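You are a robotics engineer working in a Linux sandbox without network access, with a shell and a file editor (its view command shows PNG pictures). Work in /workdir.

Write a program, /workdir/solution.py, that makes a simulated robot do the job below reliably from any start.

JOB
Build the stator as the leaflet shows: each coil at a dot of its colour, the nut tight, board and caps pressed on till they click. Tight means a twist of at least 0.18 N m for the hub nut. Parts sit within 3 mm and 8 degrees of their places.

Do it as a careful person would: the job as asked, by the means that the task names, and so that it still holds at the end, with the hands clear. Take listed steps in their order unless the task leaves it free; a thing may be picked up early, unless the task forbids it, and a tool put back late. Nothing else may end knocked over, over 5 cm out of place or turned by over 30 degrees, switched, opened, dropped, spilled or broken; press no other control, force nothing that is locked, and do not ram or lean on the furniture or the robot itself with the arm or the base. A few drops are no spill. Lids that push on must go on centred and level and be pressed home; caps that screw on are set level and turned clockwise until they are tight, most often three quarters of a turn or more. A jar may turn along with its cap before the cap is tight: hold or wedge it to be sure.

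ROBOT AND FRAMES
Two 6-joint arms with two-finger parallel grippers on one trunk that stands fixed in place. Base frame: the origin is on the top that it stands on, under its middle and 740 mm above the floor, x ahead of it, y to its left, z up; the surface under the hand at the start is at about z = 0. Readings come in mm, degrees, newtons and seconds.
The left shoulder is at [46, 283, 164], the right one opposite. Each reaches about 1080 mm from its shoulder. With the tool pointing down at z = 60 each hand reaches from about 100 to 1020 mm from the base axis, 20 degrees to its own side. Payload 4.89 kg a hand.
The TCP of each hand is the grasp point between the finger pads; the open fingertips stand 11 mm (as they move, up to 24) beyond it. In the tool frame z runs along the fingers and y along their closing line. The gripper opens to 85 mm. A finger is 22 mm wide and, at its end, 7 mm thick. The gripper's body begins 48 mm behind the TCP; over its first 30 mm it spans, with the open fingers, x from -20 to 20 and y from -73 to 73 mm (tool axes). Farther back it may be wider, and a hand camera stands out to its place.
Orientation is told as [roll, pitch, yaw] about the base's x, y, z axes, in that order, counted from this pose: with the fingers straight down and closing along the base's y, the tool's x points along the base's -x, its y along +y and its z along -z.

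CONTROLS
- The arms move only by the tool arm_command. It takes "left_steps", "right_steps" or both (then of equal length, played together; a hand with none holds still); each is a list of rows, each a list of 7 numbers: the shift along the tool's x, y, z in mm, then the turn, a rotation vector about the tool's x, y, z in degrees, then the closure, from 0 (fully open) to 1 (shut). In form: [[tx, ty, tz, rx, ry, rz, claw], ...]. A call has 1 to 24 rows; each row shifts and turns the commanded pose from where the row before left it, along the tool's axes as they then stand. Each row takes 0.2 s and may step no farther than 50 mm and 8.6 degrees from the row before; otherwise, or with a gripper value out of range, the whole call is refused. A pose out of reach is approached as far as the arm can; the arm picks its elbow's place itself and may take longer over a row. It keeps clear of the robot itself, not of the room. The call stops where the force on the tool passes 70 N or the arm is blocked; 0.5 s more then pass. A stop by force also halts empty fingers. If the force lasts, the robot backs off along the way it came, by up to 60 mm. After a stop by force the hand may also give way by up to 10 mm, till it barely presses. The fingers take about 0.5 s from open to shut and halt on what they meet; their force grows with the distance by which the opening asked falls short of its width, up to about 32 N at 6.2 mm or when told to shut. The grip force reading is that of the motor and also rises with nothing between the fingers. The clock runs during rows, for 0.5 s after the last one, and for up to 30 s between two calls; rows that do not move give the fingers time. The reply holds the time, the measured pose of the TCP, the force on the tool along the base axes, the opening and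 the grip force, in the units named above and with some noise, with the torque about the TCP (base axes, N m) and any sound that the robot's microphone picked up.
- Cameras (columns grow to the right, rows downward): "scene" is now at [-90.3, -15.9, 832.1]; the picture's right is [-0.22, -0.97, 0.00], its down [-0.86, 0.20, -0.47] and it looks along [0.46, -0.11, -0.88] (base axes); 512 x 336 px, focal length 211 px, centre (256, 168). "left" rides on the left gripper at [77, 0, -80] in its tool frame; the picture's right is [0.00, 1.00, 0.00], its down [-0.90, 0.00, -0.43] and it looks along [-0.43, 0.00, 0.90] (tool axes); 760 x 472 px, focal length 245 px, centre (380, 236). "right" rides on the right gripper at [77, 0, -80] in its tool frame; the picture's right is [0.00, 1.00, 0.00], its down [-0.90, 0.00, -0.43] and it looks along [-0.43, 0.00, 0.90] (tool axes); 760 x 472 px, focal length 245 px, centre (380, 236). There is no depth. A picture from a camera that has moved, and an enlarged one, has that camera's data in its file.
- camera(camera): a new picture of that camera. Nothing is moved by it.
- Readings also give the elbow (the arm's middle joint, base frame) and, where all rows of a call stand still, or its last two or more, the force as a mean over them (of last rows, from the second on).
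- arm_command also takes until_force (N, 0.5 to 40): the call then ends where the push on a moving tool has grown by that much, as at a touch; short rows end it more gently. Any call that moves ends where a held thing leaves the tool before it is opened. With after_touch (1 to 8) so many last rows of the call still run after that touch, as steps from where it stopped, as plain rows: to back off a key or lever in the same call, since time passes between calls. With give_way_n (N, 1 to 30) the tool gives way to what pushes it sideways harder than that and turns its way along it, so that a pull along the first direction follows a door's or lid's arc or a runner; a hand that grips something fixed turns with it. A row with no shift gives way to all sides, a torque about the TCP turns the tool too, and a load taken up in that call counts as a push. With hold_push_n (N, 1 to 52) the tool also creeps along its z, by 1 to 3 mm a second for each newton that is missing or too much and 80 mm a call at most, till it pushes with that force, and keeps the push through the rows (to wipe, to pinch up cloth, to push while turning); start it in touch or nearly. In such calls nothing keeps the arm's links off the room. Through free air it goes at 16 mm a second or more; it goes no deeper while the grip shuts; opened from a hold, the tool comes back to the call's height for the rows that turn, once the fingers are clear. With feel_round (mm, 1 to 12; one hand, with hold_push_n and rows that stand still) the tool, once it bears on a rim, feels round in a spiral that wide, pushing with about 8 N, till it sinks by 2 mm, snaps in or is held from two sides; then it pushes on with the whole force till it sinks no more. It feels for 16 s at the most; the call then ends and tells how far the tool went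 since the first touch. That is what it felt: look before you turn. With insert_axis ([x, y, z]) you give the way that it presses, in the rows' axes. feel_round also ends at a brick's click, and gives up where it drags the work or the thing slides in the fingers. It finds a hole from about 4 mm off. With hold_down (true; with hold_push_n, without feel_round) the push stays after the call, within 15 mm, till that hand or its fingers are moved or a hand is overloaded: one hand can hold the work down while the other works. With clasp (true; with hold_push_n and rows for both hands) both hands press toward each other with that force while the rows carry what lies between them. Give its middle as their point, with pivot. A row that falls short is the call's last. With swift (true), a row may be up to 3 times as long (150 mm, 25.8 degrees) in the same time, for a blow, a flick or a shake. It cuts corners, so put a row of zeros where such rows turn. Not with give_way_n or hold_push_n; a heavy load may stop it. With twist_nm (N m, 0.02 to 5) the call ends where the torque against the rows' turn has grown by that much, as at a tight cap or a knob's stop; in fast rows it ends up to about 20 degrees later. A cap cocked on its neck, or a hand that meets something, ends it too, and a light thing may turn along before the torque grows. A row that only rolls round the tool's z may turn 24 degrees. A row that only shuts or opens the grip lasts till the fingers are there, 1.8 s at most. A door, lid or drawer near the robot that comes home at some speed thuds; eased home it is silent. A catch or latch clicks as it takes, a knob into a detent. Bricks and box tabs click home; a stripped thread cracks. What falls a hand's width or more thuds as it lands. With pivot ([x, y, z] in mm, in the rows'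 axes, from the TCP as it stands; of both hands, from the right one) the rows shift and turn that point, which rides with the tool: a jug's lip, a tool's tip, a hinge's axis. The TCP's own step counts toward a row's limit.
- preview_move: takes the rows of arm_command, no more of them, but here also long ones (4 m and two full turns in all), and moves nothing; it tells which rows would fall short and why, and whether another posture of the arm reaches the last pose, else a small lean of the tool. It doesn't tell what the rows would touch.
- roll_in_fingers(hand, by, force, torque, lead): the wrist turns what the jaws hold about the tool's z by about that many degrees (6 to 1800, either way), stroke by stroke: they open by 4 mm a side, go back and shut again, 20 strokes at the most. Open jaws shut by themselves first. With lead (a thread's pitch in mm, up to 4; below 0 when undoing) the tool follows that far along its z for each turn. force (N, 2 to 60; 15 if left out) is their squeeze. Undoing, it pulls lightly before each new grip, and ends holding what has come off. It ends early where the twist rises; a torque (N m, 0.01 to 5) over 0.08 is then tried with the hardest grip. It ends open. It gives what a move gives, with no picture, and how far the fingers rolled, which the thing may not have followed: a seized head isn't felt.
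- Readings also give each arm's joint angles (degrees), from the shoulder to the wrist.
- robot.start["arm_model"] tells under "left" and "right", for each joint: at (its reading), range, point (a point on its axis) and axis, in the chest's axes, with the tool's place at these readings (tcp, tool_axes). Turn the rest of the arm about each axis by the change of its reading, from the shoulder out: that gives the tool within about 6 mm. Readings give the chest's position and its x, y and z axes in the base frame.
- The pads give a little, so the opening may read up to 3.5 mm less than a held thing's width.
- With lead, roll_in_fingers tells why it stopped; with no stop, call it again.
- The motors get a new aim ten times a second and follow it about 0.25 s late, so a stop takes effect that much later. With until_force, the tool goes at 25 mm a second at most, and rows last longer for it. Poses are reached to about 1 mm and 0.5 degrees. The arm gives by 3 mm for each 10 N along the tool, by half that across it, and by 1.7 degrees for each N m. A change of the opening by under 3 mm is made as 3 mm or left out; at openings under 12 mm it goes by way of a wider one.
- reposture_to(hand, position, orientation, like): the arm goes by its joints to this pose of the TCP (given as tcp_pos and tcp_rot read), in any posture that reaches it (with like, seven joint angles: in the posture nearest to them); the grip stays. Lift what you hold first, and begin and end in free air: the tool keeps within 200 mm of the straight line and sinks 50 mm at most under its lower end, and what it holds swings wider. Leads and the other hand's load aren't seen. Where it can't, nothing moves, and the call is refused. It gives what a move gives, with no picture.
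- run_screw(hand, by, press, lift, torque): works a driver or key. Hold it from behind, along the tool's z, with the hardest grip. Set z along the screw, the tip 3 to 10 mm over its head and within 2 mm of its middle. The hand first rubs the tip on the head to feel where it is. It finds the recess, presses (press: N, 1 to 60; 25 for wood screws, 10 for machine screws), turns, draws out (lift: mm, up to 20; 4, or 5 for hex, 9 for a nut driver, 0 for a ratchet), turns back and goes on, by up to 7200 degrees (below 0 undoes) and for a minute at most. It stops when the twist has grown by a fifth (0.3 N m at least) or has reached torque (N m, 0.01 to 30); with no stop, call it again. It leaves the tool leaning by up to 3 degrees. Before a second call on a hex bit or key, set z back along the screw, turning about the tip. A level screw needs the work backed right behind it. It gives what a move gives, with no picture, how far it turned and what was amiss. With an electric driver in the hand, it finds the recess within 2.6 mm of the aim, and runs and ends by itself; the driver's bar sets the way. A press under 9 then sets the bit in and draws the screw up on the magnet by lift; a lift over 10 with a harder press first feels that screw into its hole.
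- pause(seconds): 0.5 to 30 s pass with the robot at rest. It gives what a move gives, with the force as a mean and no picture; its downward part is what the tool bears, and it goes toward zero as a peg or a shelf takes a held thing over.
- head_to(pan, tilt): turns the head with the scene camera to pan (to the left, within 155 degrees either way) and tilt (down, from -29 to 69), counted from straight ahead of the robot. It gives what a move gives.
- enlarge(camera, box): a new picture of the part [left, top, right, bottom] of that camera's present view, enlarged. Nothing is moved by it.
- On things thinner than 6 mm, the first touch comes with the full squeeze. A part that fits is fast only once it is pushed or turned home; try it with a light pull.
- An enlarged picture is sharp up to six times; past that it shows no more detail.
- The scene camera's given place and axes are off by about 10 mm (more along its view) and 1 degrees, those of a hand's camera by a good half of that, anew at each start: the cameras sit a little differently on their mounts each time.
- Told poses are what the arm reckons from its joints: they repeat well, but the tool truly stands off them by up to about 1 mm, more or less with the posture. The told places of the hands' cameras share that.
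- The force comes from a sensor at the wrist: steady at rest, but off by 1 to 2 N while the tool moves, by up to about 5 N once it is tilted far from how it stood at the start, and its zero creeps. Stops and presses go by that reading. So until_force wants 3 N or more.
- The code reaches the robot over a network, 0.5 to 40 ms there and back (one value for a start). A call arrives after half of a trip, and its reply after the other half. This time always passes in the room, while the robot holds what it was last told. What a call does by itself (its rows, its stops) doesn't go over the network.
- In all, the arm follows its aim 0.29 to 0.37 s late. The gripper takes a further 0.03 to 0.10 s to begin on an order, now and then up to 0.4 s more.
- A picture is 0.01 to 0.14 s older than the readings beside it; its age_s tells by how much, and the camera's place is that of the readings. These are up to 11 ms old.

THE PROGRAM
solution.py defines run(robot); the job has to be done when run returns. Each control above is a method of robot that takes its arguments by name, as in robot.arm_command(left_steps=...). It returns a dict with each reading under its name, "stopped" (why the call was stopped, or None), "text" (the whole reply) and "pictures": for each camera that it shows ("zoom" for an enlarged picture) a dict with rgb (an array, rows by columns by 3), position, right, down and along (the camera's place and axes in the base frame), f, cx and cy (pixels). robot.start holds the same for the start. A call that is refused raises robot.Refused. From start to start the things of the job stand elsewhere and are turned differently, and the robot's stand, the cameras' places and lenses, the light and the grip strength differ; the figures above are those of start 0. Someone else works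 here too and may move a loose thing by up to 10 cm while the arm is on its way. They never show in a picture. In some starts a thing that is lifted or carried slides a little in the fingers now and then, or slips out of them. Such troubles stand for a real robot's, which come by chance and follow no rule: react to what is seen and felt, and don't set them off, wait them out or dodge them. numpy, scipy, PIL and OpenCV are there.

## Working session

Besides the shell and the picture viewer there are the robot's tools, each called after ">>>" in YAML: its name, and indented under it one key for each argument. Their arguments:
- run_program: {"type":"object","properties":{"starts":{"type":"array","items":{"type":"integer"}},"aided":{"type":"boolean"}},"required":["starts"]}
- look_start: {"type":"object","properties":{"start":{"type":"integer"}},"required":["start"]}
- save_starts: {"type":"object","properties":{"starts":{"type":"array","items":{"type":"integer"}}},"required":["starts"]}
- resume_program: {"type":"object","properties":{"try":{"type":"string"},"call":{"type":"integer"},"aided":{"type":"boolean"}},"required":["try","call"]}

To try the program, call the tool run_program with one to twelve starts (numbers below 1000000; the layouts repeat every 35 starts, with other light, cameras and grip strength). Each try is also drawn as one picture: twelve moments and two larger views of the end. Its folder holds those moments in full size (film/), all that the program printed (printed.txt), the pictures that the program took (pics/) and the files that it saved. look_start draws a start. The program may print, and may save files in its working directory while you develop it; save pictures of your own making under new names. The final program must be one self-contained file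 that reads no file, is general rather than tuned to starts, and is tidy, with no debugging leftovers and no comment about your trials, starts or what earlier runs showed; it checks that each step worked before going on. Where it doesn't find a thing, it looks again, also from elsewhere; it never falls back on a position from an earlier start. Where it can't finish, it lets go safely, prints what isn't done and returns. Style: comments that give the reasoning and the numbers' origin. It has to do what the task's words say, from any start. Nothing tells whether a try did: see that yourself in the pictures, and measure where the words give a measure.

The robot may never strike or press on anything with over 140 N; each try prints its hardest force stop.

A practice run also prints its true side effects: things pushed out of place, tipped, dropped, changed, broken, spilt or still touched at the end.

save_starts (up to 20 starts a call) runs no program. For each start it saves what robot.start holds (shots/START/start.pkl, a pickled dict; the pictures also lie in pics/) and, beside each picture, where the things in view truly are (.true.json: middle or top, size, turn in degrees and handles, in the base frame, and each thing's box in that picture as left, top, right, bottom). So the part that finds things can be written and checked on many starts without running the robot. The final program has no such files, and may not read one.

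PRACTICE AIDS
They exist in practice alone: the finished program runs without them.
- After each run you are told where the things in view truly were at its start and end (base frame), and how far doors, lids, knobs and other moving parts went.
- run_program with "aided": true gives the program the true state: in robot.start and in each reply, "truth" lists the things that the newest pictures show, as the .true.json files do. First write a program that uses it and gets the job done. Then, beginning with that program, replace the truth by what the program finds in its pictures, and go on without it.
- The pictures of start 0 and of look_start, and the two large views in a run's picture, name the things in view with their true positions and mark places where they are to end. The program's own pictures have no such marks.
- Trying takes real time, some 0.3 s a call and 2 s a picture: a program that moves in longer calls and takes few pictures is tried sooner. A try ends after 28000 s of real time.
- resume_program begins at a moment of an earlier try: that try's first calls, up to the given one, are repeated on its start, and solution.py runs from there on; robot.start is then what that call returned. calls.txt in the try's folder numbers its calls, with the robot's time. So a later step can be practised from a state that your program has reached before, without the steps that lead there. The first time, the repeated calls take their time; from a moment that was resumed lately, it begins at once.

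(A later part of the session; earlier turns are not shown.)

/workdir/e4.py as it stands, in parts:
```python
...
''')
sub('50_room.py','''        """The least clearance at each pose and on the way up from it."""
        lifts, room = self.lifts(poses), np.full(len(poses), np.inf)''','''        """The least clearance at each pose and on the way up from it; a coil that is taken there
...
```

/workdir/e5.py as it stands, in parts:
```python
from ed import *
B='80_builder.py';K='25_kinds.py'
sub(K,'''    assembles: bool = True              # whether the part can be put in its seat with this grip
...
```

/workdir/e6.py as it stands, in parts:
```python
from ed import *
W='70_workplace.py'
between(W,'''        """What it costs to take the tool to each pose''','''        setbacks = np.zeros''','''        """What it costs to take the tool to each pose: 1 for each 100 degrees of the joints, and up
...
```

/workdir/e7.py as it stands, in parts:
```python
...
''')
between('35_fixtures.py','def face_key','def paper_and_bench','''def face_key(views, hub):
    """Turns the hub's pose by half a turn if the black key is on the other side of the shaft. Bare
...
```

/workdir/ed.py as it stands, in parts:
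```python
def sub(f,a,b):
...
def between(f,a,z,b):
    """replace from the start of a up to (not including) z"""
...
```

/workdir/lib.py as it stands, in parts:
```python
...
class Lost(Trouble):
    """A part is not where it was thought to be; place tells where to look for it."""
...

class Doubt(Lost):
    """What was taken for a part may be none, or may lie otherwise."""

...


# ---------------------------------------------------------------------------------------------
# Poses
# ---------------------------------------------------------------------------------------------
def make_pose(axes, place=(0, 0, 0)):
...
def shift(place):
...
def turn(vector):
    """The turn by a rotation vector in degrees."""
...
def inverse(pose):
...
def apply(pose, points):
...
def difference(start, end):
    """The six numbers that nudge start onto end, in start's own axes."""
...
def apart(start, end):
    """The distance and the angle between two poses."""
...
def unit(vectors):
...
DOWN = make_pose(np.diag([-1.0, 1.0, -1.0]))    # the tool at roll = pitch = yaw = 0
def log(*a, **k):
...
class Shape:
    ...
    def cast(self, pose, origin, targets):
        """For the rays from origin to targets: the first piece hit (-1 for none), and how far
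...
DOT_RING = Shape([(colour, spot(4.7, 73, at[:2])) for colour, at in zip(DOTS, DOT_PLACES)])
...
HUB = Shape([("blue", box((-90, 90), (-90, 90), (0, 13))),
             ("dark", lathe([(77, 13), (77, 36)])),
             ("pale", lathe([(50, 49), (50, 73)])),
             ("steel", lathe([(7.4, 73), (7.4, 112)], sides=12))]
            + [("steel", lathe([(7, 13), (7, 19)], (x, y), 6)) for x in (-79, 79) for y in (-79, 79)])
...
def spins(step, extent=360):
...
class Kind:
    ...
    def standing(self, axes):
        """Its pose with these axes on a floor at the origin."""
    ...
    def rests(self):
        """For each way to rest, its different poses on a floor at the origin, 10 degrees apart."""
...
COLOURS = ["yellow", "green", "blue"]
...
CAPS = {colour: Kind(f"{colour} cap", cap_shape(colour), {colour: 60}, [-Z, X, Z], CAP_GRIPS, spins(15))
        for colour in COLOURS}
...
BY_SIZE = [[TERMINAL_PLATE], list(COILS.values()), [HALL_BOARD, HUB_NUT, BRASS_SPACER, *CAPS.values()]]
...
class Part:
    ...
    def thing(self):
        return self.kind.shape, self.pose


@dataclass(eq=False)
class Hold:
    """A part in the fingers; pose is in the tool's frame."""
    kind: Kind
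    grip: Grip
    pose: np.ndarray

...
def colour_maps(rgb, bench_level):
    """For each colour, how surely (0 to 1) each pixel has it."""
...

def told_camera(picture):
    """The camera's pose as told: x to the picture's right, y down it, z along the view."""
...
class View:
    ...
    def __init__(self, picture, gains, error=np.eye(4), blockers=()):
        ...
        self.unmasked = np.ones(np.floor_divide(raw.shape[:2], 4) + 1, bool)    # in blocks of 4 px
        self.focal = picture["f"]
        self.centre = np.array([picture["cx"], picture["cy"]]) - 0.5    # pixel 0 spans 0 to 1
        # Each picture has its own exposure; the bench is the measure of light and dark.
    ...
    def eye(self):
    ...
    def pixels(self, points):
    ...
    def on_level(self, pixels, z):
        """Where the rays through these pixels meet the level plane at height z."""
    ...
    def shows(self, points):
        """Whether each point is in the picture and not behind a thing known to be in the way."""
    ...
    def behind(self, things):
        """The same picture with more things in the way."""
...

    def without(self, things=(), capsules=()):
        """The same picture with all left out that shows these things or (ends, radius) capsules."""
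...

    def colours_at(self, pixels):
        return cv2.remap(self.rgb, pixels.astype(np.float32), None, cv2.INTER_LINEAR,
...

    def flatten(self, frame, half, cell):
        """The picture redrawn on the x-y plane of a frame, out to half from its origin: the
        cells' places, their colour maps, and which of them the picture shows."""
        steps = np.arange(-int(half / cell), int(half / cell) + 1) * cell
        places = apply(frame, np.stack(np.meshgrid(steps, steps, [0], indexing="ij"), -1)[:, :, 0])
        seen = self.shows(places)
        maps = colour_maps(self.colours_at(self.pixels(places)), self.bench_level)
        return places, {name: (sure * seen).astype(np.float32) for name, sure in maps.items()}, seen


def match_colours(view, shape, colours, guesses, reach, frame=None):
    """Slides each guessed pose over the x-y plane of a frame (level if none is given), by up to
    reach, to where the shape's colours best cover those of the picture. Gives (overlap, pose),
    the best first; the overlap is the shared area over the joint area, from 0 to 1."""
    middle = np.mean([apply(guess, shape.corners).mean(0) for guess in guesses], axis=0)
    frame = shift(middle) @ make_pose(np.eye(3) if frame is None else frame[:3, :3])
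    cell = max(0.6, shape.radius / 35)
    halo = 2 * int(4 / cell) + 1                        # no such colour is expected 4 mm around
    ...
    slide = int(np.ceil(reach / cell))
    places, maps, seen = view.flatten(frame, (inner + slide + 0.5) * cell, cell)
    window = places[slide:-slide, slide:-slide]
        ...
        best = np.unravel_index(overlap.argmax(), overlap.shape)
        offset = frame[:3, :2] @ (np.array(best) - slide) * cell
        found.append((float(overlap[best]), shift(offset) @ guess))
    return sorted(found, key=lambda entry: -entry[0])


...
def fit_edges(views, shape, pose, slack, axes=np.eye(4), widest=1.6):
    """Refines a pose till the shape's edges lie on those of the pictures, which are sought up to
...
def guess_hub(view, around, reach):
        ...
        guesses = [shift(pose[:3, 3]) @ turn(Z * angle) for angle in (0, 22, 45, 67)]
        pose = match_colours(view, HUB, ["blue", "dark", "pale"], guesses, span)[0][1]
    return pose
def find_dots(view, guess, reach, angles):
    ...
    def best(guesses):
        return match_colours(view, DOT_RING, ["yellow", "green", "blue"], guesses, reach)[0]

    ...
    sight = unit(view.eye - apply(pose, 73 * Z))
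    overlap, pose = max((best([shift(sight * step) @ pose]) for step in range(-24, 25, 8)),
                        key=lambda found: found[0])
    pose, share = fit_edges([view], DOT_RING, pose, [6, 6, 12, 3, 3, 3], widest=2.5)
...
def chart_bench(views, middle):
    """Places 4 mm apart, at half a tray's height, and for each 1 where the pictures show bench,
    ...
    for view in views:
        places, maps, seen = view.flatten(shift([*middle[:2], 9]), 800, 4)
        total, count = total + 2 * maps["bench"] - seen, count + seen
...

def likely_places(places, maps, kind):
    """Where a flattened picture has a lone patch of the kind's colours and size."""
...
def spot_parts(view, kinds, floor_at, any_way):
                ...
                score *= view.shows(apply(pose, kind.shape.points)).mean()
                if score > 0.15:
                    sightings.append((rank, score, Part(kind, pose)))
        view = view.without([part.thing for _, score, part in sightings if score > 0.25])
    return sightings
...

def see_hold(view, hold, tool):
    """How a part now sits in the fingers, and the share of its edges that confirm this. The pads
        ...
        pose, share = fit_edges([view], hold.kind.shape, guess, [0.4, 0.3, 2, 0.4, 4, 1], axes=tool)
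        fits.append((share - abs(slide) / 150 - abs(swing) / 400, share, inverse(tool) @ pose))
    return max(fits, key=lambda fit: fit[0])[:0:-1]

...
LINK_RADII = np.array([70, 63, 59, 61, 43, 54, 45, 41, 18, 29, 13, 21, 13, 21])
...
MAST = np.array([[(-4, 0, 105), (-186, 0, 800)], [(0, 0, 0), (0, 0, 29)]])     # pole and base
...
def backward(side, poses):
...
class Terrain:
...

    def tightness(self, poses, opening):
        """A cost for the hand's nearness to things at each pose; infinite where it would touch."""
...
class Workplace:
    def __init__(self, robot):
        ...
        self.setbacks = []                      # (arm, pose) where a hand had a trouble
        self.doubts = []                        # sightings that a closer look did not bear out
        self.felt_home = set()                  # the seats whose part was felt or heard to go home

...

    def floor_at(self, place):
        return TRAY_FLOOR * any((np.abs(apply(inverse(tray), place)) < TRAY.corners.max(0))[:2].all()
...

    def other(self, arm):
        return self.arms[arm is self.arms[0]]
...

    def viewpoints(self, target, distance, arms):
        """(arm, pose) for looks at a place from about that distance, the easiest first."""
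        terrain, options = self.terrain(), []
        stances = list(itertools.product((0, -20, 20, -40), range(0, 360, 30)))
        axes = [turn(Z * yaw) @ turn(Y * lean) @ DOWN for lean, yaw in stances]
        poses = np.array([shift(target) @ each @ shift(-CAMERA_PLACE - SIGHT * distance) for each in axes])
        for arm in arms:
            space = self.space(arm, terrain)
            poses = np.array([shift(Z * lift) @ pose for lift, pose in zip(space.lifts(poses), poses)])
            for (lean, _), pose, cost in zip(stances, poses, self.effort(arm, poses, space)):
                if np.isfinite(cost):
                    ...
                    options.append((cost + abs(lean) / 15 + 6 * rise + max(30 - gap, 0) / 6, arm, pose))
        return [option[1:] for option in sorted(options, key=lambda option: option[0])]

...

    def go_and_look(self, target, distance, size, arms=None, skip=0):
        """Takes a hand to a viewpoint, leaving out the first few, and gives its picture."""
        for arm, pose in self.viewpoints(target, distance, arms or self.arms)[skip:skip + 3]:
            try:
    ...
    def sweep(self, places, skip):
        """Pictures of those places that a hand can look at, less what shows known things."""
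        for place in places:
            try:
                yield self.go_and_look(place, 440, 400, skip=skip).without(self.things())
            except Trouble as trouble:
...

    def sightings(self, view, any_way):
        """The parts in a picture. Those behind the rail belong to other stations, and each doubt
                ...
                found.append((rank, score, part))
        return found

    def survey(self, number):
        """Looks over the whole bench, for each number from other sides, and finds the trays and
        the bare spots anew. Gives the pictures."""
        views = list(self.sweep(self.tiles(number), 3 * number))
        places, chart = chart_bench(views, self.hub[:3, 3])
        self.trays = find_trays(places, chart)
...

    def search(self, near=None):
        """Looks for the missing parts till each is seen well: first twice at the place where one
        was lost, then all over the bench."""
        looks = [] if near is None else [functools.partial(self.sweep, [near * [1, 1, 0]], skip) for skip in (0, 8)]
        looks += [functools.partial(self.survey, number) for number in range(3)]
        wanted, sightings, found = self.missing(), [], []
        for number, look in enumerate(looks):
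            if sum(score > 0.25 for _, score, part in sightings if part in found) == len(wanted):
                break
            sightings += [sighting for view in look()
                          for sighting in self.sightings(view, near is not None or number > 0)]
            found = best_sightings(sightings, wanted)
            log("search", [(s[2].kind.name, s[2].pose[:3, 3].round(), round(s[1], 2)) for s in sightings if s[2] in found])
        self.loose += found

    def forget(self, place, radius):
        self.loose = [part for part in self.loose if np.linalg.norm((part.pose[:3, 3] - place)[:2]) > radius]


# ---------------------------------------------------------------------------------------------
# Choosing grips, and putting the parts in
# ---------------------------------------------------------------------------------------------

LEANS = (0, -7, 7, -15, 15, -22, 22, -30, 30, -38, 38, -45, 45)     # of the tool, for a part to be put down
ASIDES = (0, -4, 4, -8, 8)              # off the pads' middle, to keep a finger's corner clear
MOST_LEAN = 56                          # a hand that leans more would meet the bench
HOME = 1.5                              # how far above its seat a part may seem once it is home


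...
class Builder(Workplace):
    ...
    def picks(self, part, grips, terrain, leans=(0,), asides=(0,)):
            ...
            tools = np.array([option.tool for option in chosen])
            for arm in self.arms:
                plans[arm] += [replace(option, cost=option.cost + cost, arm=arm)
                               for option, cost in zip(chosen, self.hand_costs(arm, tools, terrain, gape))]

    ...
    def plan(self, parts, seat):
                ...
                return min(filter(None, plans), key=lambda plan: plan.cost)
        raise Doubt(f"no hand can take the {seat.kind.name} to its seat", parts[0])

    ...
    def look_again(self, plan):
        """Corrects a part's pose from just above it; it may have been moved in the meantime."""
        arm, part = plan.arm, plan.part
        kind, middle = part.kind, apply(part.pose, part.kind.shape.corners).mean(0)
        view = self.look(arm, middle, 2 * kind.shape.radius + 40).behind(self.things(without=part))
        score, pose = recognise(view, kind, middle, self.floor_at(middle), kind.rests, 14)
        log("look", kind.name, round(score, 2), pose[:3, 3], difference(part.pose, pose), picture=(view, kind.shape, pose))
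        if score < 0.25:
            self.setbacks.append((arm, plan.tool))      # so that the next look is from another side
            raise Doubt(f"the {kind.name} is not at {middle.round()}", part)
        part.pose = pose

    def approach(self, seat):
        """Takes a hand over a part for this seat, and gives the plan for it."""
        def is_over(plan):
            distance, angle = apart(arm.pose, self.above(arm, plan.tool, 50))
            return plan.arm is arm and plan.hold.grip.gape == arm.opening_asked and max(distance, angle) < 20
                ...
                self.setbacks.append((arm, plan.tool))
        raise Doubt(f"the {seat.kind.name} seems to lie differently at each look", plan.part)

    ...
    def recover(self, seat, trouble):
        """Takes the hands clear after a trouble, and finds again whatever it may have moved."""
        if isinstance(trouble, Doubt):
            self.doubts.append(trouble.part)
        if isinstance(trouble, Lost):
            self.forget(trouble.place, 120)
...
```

```bash
cd /workdir && cat > e8.py <<'E'
from ed import *
V='30_view.py';P='37_parts.py';W='70_workplace.py';B='80_builder.py';K='25_kinds.py'
between('10_head.py','class Doubt','# -----------------------------------------------------------------------------'+'----------------\n# Poses','')
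sub(V,'''def told_camera(picture):''','''# The other surfaces that a colour's map answers to.
LOOKALIKES = {"yellow": ["brass"], "brass": ["yellow", "green", "copper"], "copper": [], "green": [], "blue": [],
              "pale": ["steel", "iron", "hole"], "dark": ["steel", "iron", "hole"]}


def told_camera(picture):''')
sub(V,'''        self.focal = picture["f"]
''','''        self.explained = {}                     # for a colour, the blocks where known things show it
        self.focal = picture["f"]
''')
between(V,'    def without(self','    def colours_at','''    def block_ends(self):
        """Where the ray through each block meets the bench."""
        return self.on_level(np.indices(self.unmasked.shape)[::-1].reshape(2, -1).T * 4 + 2, 0)

    def without(self, things=(), capsules=()):
        """The same picture with all left out that shows these things or (ends, radius) capsules."""
        ends = self.block_ends()
        rays = np.stack([ends * 0 + self.eye, ends], 1)
        hit = np.zeros(len(ends), bool)
        for shape, pose in things:
            hit |= shape.cast(pose, self.eye, ends)[0] >= 0
        for axis, radius in capsules:
            hit |= segment_gaps(rays, axis) < radius
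        view = copy.copy(self)
        view.unmasked = self.unmasked & ~ndimage.binary_dilation(hit.reshape(self.unmasked.shape))
        return view

    def knowing(self, things):
        """The same picture, less the colours that these things account for. A part of another
        colour that lies on them still shows."""
        ends = self.block_ends()
        shown, nearest = np.full(len(ends), ""), np.full(len(ends), np.inf)
        for shape, pose in things:
            piece, depth = shape.cast(pose, self.eye, ends)
            shown = np.where(depth < nearest, np.array(shape.colours)[piece], shown)
            nearest = np.minimum(depth, nearest)
        view, shown = copy.copy(self), shown.reshape(self.unmasked.shape)
        view.explained = {colour: cv2.dilate(np.isin(shown, [colour, *others]).astype(np.uint8), disc(1))
                          for colour, others in LOOKALIKES.items()}
        return view

''')
sub(V,'''        seen = self.shows(places)
        maps = colour_maps(self.colours_at(self.pixels(places)), self.bench_level)
''','''        seen, pixels = self.shows(places), self.pixels(places).astype(np.float32)
        maps = colour_maps(self.colours_at(pixels), self.bench_level)
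        for colour, blocks in self.explained.items():
            maps[colour] *= 1 - cv2.remap(blocks, pixels / 4 - 0.5, None, cv2.INTER_NEAREST)
''')
sub(V,'''Gives (overlap, pose),
    the best first; the overlap is the shared area over the joint area, from 0 to 1."""''','''Gives (overlap, pose)
    for each; the overlap is the shared area over the joint area, from 0 to 1."""''')
sub(V,'''    return sorted(found, key=lambda entry: -entry[0])
''','''    return found


def ranked(fits):
    """Entries that begin with a score, the best first."""
    return sorted(fits, key=lambda fit: -fit[0])
''')
sub(V,'''def match_colours(view, shape, colours, guesses, reach, frame=None):
    """Slides each guessed pose over the x-y plane of a frame (level if none is given), by up to
    reach, to where the shape's colours best cover those of the picture. Gives (overlap, pose)
    for each; the overlap''','''def match_colours(view, shape, colours, guesses, reach):
    """Slides each guessed pose sideways, by up to reach, to where the shape's colours best cover
    those of the picture. Gives (overlap, pose) for each; the overlap''')
sub(V,''' for each; the overlap is the shared area over the joint area, from 0 to 1."""''',''' for each; the overlap is the shared area over the
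    joint area, from 0 to 1."""''')
sub(V,'''    frame = shift(middle) @ make_pose(np.eye(3) if frame is None else frame[:3, :3])
''','')
sub(V,'view.flatten(frame, (inner','view.flatten(middle, (inner')
sub(V,'''        offset = frame[:3, :2] @ (np.array(best) - slide) * cell
''','''        offset = np.r_[np.array(best) - slide, 0] * cell
''')
sub(V,'''    def flatten(self, frame, half, cell):
        """The picture redrawn on the x-y plane of a frame, out to half from its origin: the
        cells' places, their colour maps, and which of them the picture shows."""''','''    def flatten(self, middle, half, cell):
        """The picture redrawn on the level plane through a point, out to half from it: the cells'
        places, their colour maps, and which of them the picture shows."""''')
sub(V,'''places = apply(frame, np.stack(np.meshgrid(steps, steps, [0], indexing="ij"), -1)[:, :, 0])''','''places = middle + np.stack(np.meshgrid(steps, steps, [0], indexing="ij"), -1)[:, :, 0]''')
F='35_fixtures.py'
sub(F,'view.flatten(shift([*middle[:2], 9]), 800, 4)','view.flatten(middle + 9 * Z, 800, 4)')
sub(F,'''pose = match_colours(view, HUB, ["blue", "dark", "pale"], guesses, span)[0][1]''','''pose = ranked(match_colours(view, HUB, ["blue", "dark", "pale"], guesses, span))[0][1]''')
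sub(F,'''return match_colours(view, DOT_RING, ["yellow", "green", "blue"], guesses, reach)[0]''','''return ranked(match_colours(view, DOT_RING, COLOURS, guesses, reach))[0]''')
sub(F,'''    overlap, pose = max((best([shift(sight * step) @ pose]) for step in range(-24, 25, 8)),
                        key=lambda found: found[0])''','''    overlap, pose = ranked(best([shift(sight * step) @ pose]) for step in range(-24, 25, 8))[0]''')

between(P,'def likely_places','def see_hold','''def likely_places(places, maps, kind, any_way):
    """Where a flattened picture has a lone patch of the kind's colours and size. A part that may
    lie any way need not show all of its colours."""
    cell = places[1, 0, 0] - places[0, 0, 0]
    size = kind.shape.radius / cell
    window = (2 * int(size) + 1,) * 2
    marks = [cv2.boxFilter(maps[colour], -1, window, normalize=False) * cell ** 2 > least
             for colour, least in kind.marks.items()]
    enough = np.any(marks, axis=0) if any_way else np.all(marks, axis=0)
    coloured = np.minimum(sum(maps[colour] for colour in kind.marks), 1)
    patch = (cv2.GaussianBlur(coloured, (0, 0), 0.5 * size)
             - 1.5 * cv2.GaussianBlur(coloured, (0, 0), 1.5 * size))
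    return places[enough & (patch > 0.03) & (patch == cv2.dilate(patch, np.ones(window, np.uint8)))]


def distinct(kind, fits, angle, count):
    """The best few of the (score, pose) fits, no two of them turned alike."""
    chosen = []
    for score, pose in ranked(fits):
        if len(chosen) < count and all(kind.gap(pose, other)[1] > angle for _, other in chosen):
            chosen.append((score, pose))
    return chosen


def recognise(view, kind, place, floor, ways, reach):
    """The best fit of a part that rests, in one of the given ways, on a floor of that height and
    is seen within reach of a place. Gives a score from 0 to 1 and the pose."""
    guesses = []
    for poses in ways:
        height = apply(poses[0], kind.shape.corners)[:, 2].max()
        under = view.on_level(view.pixels(place), floor + height / 2) * [1, 1, 0] + floor * Z
        guesses += [shift(under) @ pose for pose in poses]
    found = ranked(match_colours(view, kind.shape, list(kind.marks), guesses, reach))
    # Colours alone count for a little, so that a part that leans on something is not passed over.
    fits, enough = [(0.4 * found[0][0], found[0][1])], max(0.7 * found[0][0], 0.2)
    for overlap, pose in distinct(kind, [fit for fit in found if fit[0] > enough], 40, 4):
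        pose, share = fit_edges([view], kind.shape, pose, [2, 2, 0.3, 0.3, 0.3, 6])
        fits.append((overlap * share, pose))
    return ranked(fits)[0]


def crossing(eyes, points):
    """The point nearest to the lines from each eye through its point."""
    squash = [np.eye(3) - np.outer(way, way) for way in unit(np.subtract(points, eyes))]
    return np.linalg.solve(sum(squash), sum(each @ eye for each, eye in zip(squash, eyes)))


def recognise_freely(views, kind, place):
    """The best fit of a part that is near a place, at any height and turned any way, in two
    pictures from different sides. Gives a score from 0 to 1 and the pose."""
    def match(turns, place, reach):
        guesses = [make_pose(axes[:3, :3], place) for axes in turns]
        fits = []
        for both in zip(*(match_colours(view, kind.shape, list(kind.marks), guesses, reach) for view in views)):
            origins = [pose[:3, 3] for _, pose in both]
            middle = crossing([view.eye for view in views], origins)
            miss = np.linalg.norm(np.cross(middle - origins[0], unit(origins[0] - views[0].eye)))
            fits.append((np.sqrt(both[0][0] * both[1][0]) / (1 + (miss / 4) ** 2), make_pose(both[0][1][:3, :3], middle)))
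        return ranked(fits)

    # 2400 random turns leave gaps of about 15 degrees; a symmetric part needs fewer.
    dice = np.random.default_rng(0)
    turns = Rotation.from_quat(dice.normal(size=(2400 // len(kind.likenesses) + 50, 4))).as_matrix()
    place = match(turns[:60], place, 35)[0][1][:3, 3]
    rough = distinct(kind, match(turns, place, 8)[:100], 25, 12)
    fits = []
    for _, pose in rough:
        nearby = [pose] + [turn(angles) @ pose for angles in dice.normal(0, 7, (20, 3))]
        overlap, pose = match(nearby, pose[:3, 3], 3)[0]
        pose, _ = fit_edges(views, kind.shape, pose, [3, 3, 3, 8, 8, 8], widest=2.5)
        pose, share = fit_edges(views, kind.shape, pose, [2, 2, 2, 4, 4, 4])
        fits.append((share * max(overlap, match([pose], pose[:3, 3], 1)[0][0]) ** 0.5, pose))
    return ranked(fits)[0]


def spot_parts(view, kinds, terrain, any_way):
    """(rank of size, score, part) for all in a picture that looks like one of the kinds. Larger
    kinds go first, as their details look like small parts. Unless any_way, only caps are
    expected to lie on their side."""
    sightings = []
    for rank, group in enumerate(BY_SIZE):
        places, maps, _ = view.flatten(view.on_level(view.centre, 0), 400, 2)
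        for kind in (kind for kind in group if kind in kinds):
            ways = kind.rests if any_way or kind in CAPS.values() else kind.rests[:1]
            for place in likely_places(places, maps, kind, any_way):
                floor = terrain.floor_seen(view.eye, place)
                if floor < UNKNOWN:             # what lies behind the rail belongs to other stations
                    score, pose = recognise(view, kind, place, floor, ways, 0.35 * kind.shape.radius + 3)
                    score *= view.shows(apply(pose, kind.shape.points)).mean()
                    sightings += [(rank, score, Part(kind, pose))] * (score > 0.15)
        view = view.without([part.thing for _, score, part in sightings if score > SURE])
    return sightings


''')
sub(P,'''def likely_places''','''SURE = 0.35             # parts in full view score 0.4 to 0.9 in a wide picture, and more in a close one


def likely_places''')
sub(P,'''                    sightings += [(rank, score, Part(kind, pose))] * (score > 0.15)
''','''                    if score > 0.15:
                        sightings.append((rank, score, Part(kind, pose)))
''')
sub(P,'''    return max(fits, key=lambda fit: fit[0])[:0:-1]''','''    return ranked(fits)[0][1:]''')
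sub(P,'''fits.append((share - abs(slide) / 150 - abs(swing) / 400, share, inverse(tool) @ pose))''','''fits.append((share - abs(slide) / 150 - abs(swing) / 400, inverse(tool) @ pose, share))''')
sub('50_room.py','''    def tightness(self''','''    def floor_seen(self, eye, place):
        """The height of what a part lies on, if it is seen in line with a place on the bench."""
        ray = np.linspace(eye, place, 200)
        floors = map_values(self.tight, ray)
        return floors[np.argmax(ray[:, 2] < floors + 10)]

    def tightness(self''')
sub(K,'''        return self.kind.shape, self.pose
''','''        return self.kind.shape, self.pose

    @property
    def corners(self):
        return apply(self.pose, self.kind.shape.corners)

    def overlaps(self, other):
        return apart(self.pose, other.pose)[0] < 0.5 * (self.kind.shape.radius + other.kind.shape.radius)
''')
between(W,'    def floor_at','    def other(','')
sub(W,'''        self.doubts = []                        # sightings that a closer look did not bear out
''','')
sub(W,'''        """Pictures of those places that a hand can look at, less what shows known things."""
        for place in places:
            try:
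                yield self.go_and_look(place, 440, 400, skip=skip).without(self.things())''','''        """Wide pictures of those places that a hand can look at."""
        for place in places:
            try:
                yield self.go_and_look(place, 440, 400, skip=skip)''')
between(W,'    def sightings(self','    def survey','''    def news(self, view):
        """A picture without what is known already. Only the hub and what is built on it are left
        in, for a part may have fallen there."""
        built = [(HUB, self.hub)] + [part.thing for part in self.seated.values()]
        others = [thing for thing in self.fixtures if thing[0] is not HUB] + [part.thing for part in self.loose]
        return view.without(others).knowing(built)

    def examine(self, part):
        """Looks closely at a supposed part from two sides. Gives the part as it lies, or None."""
        middle, size = part.corners.mean(0), 2 * part.kind.shape.radius + 90
        try:
            first = self.go_and_look(middle, 220, size, slant=0.3)
            views = [first, self.go_and_look(middle, 220, size, slant=0.3, unlike=first)]
        except Trouble as trouble:
            print(trouble)
            return None
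        score, pose = recognise_freely([self.news(view).behind(self.things()) for view in views], part.kind, middle)
        for view in views:
            log("examine", part.kind.name, round(score, 2), pose[:3, 3], pose[2, :3], middle, picture=(view, part.kind.shape, pose))
        return Part(part.kind, pose) if score > SURE else None

''')
sub(W,'chart_bench(views, self.hub','chart_bench([view.without(self.things()) for view in views], self.hub')
between(W,'    def search(self','    def forget','''    def search(self, near=None):
        """Looks for the missing parts: first twice at the place where one was lost, then all over
        the bench. What is seen poorly, or lies right where the trouble was, is examined."""
        looks = [] if near is None else [functools.partial(self.sweep, [near * [1, 1, 0]], skip) for skip in (0, 8)]
        looks += [functools.partial(self.survey, number) for number in range(3)]
        dismissed = []
        for number, look in enumerate(looks):
            if not self.missing():
                return
            views, terrain = [self.news(view) for view in look()], self.terrain()
            sightings = [sighting for view in views for sighting in
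                         spot_parts(view, self.missing(), terrain, near is not None or number > 0)]
            for _, score, part in sorted(sightings, key=lambda sighting: (sighting[0], -sighting[1])):
                if not self.is_new(part, dismissed):
                    continue
                log("seen", part.kind.name, part.pose[:3, 3].round(), part.pose[2, :3].round(1), round(score, 2))
                if score < SURE or near is not None and np.hypot(*(part.pose[:3, 3] - near)[:2]) < 30:
                    dismissed.append(part)
                    part = self.examine(part)
                if part and self.is_new(part, []):
                    self.loose.append(part)

    def is_new(self, part, dismissed):
        """Whether such a part is missing, and this one is neither known nor was looked at in vain."""
        alike = [other for other in [*self.seated.values(), *dismissed] if other.kind is part.kind]
        return part.kind in self.missing() and not any(part.overlaps(other) for other in self.loose + alike)

''')
sub(W,'''    def viewpoints(self, target, distance, arms):
        """(arm, pose) for looks at a place from about that distance, the easiest first."""''','''    def viewpoints(self, target, distance, slant, unlike):
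        """(arm, pose) for looks at a place from about that distance, the easiest first. slant is
        the sine of the best angle off the vertical. Where a picture is given, the line of sight is
        at least 30 degrees off that one's."""''')
sub(W,'''        for arm in arms:
            space = self.space(arm, terrain)
            poses =''','''        for arm in self.arms:
            space = self.space(arm, terrain)
            poses =''')
between(W,'''            for (lean, _), pose, cost in zip''','''        return [option[1:]''','''            for pose, cost in zip(poses, self.effort(arm, poses, space)):
                sight = np.array([apply(pose, CAMERA_PLACE), target])
                way = sight[0] - target
                if np.isinf(cost) or unlike and unit(way) @ unit(unlike.eye - target) > np.cos(np.radians(30)):
                    continue
                own = forward(arm.side, backward(arm.side, pose))[1][0, :5]
                gaps = segment_gaps(sight, np.concatenate([own, space.other_links, MAST]))
                gap = (gaps - np.r_[LINK_RADII[:5], LINK_RADII, MAST_RADII]).min()
                cost += 5 * abs(np.hypot(*unit(way)[:2]) - slant) + 6 * abs(np.linalg.norm(way) / distance - 1)
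                hidden = np.linalg.norm(target + way * terrain.first_hit(sight) - target) > 40
                options.append((cost + max(30 - gap, 0) / 6, arm, pose))
''')
sub(W,'''                hidden = np.linalg.norm(target + way * terrain.first_hit(sight) - target) > 40
''','''                if terrain.headroom(terrain.tight, np.linspace(target + 25 * unit(way), sight[0], 60)) < 0:
                    cost += 4                   # something is in the way
''')
sub(W,'''        stances = list(itertools.product((0, -20, 20, -40), range(0, 360, 30)))
        axes = [turn(Z * yaw) @ turn(Y * lean) @ DOWN for lean, yaw in stances]
''','''        axes = [spin @ turn(Y * lean) @ DOWN for lean in (0, -20, 20, -40) for spin in spins(30)]
''')
sub(W,'''    def go_and_look(self, target, distance, size, arms=None, skip=0):''','''    def go_and_look(self, target, distance, size, skip=0, slant=0.0, unlike=None):''')
sub(W,'self.viewpoints(target, distance, arms or self.arms)','self.viewpoints(target, distance, slant, unlike)')
between(B,'''        arm, part = plan.arm, plan.part
        kind, middle''','''    def approach''','''        arm, part = plan.arm, plan.part
        kind, middle = part.kind, part.corners.mean(0)
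        view = self.look(arm, middle, 2 * kind.shape.radius + 40).behind(self.things(without=part))
        floor = map_values(self.terrain(without=part).tight, part.corners).min()
        resting = recognise(view, kind, middle, floor, kind.rests, 14)
        as_known = recognise(view, kind, middle, part.corners[:, 2].min(), [[kind.standing(part.pose)]], 14)
        score, pose = resting if resting[0] > 0.9 * as_known[0] else as_known
        log("look", kind.name, round(score, 2), pose[:3, 3], difference(part.pose, pose), round(resting[0], 2), picture=(view, kind.shape, pose))
        if score < SURE:
            self.setbacks.append((arm, plan.tool))      # so that the next look is from another side
            raise Lost(f"the {kind.name} is not at {middle.round()}", middle)
        part.pose = pose

''')
sub(B,'''raise Doubt(f"no hand can take the {seat.kind.name} to its seat", parts[0])''','''raise Lost(f"no hand can take the {seat.kind.name} to its seat", parts[0].pose[:3, 3])''')
sub(B,'''raise Doubt(f"the {seat.kind.name} seems to lie differently at each look", plan.part)''','''raise Lost(f"the {seat.kind.name} seems to lie differently at each look", plan.part.pose[:3, 3])''')
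sub(B,'''        if isinstance(trouble, Doubt):
            self.doubts.append(trouble.part)
''','')
E
cp -r src /tmp/src_1240; python e8.py && ./build.sh && python -c "import lib"; grep -n "Doubt\|floor_at\|best_sightings" lib.py
```

```text
(no output)
```

```bash
cd /workdir; ls; wc -l src/*.py
```

```text
base.py
build.sh
cal0.py
cal1.py
dev.py
dry.py
e0.npy
e1.py
e2.py
e3.py
e4.py
e5.py
e6.py
e7.py
e8.py
ed.py
fit2.py
fitcaps.py
fits.py
fitshape.py
holds.py
keyv.py
kin.py
lib.py
meas.py
meas2.py
mont.py
opts.sh
pics
pvs.py
q0.npy
runs
shots
show.sh
solution.py
src
start0
t1.py
t10.py
t11.py
t12.py
t13.py
t14.py
t15.py
t16.py
t17.py
t18.py
t19.py
t2.py
t20.py
t21.py
t22.py
t3.py
t4.py
t5.py
t6.py
t7.py
t8.py
t9.py
tab.py
v
why.py
x_dev.py
x_mast.py
x_opts.py
x_pv.py
x_survey.py
   101 src/10_head.py
     4 src/15_log.py
   172 src/20_shapes.py
   191 src/25_kinds.py
   269 src/30_view.py
   134 src/35_fixtures.py
   114 src/37_parts.py
   144 src/40_body.py
   164 src/50_room.py
   152 src/60_arm.py
   262 src/70_workplace.py
   442 src/80_builder.py
  2149 total
```

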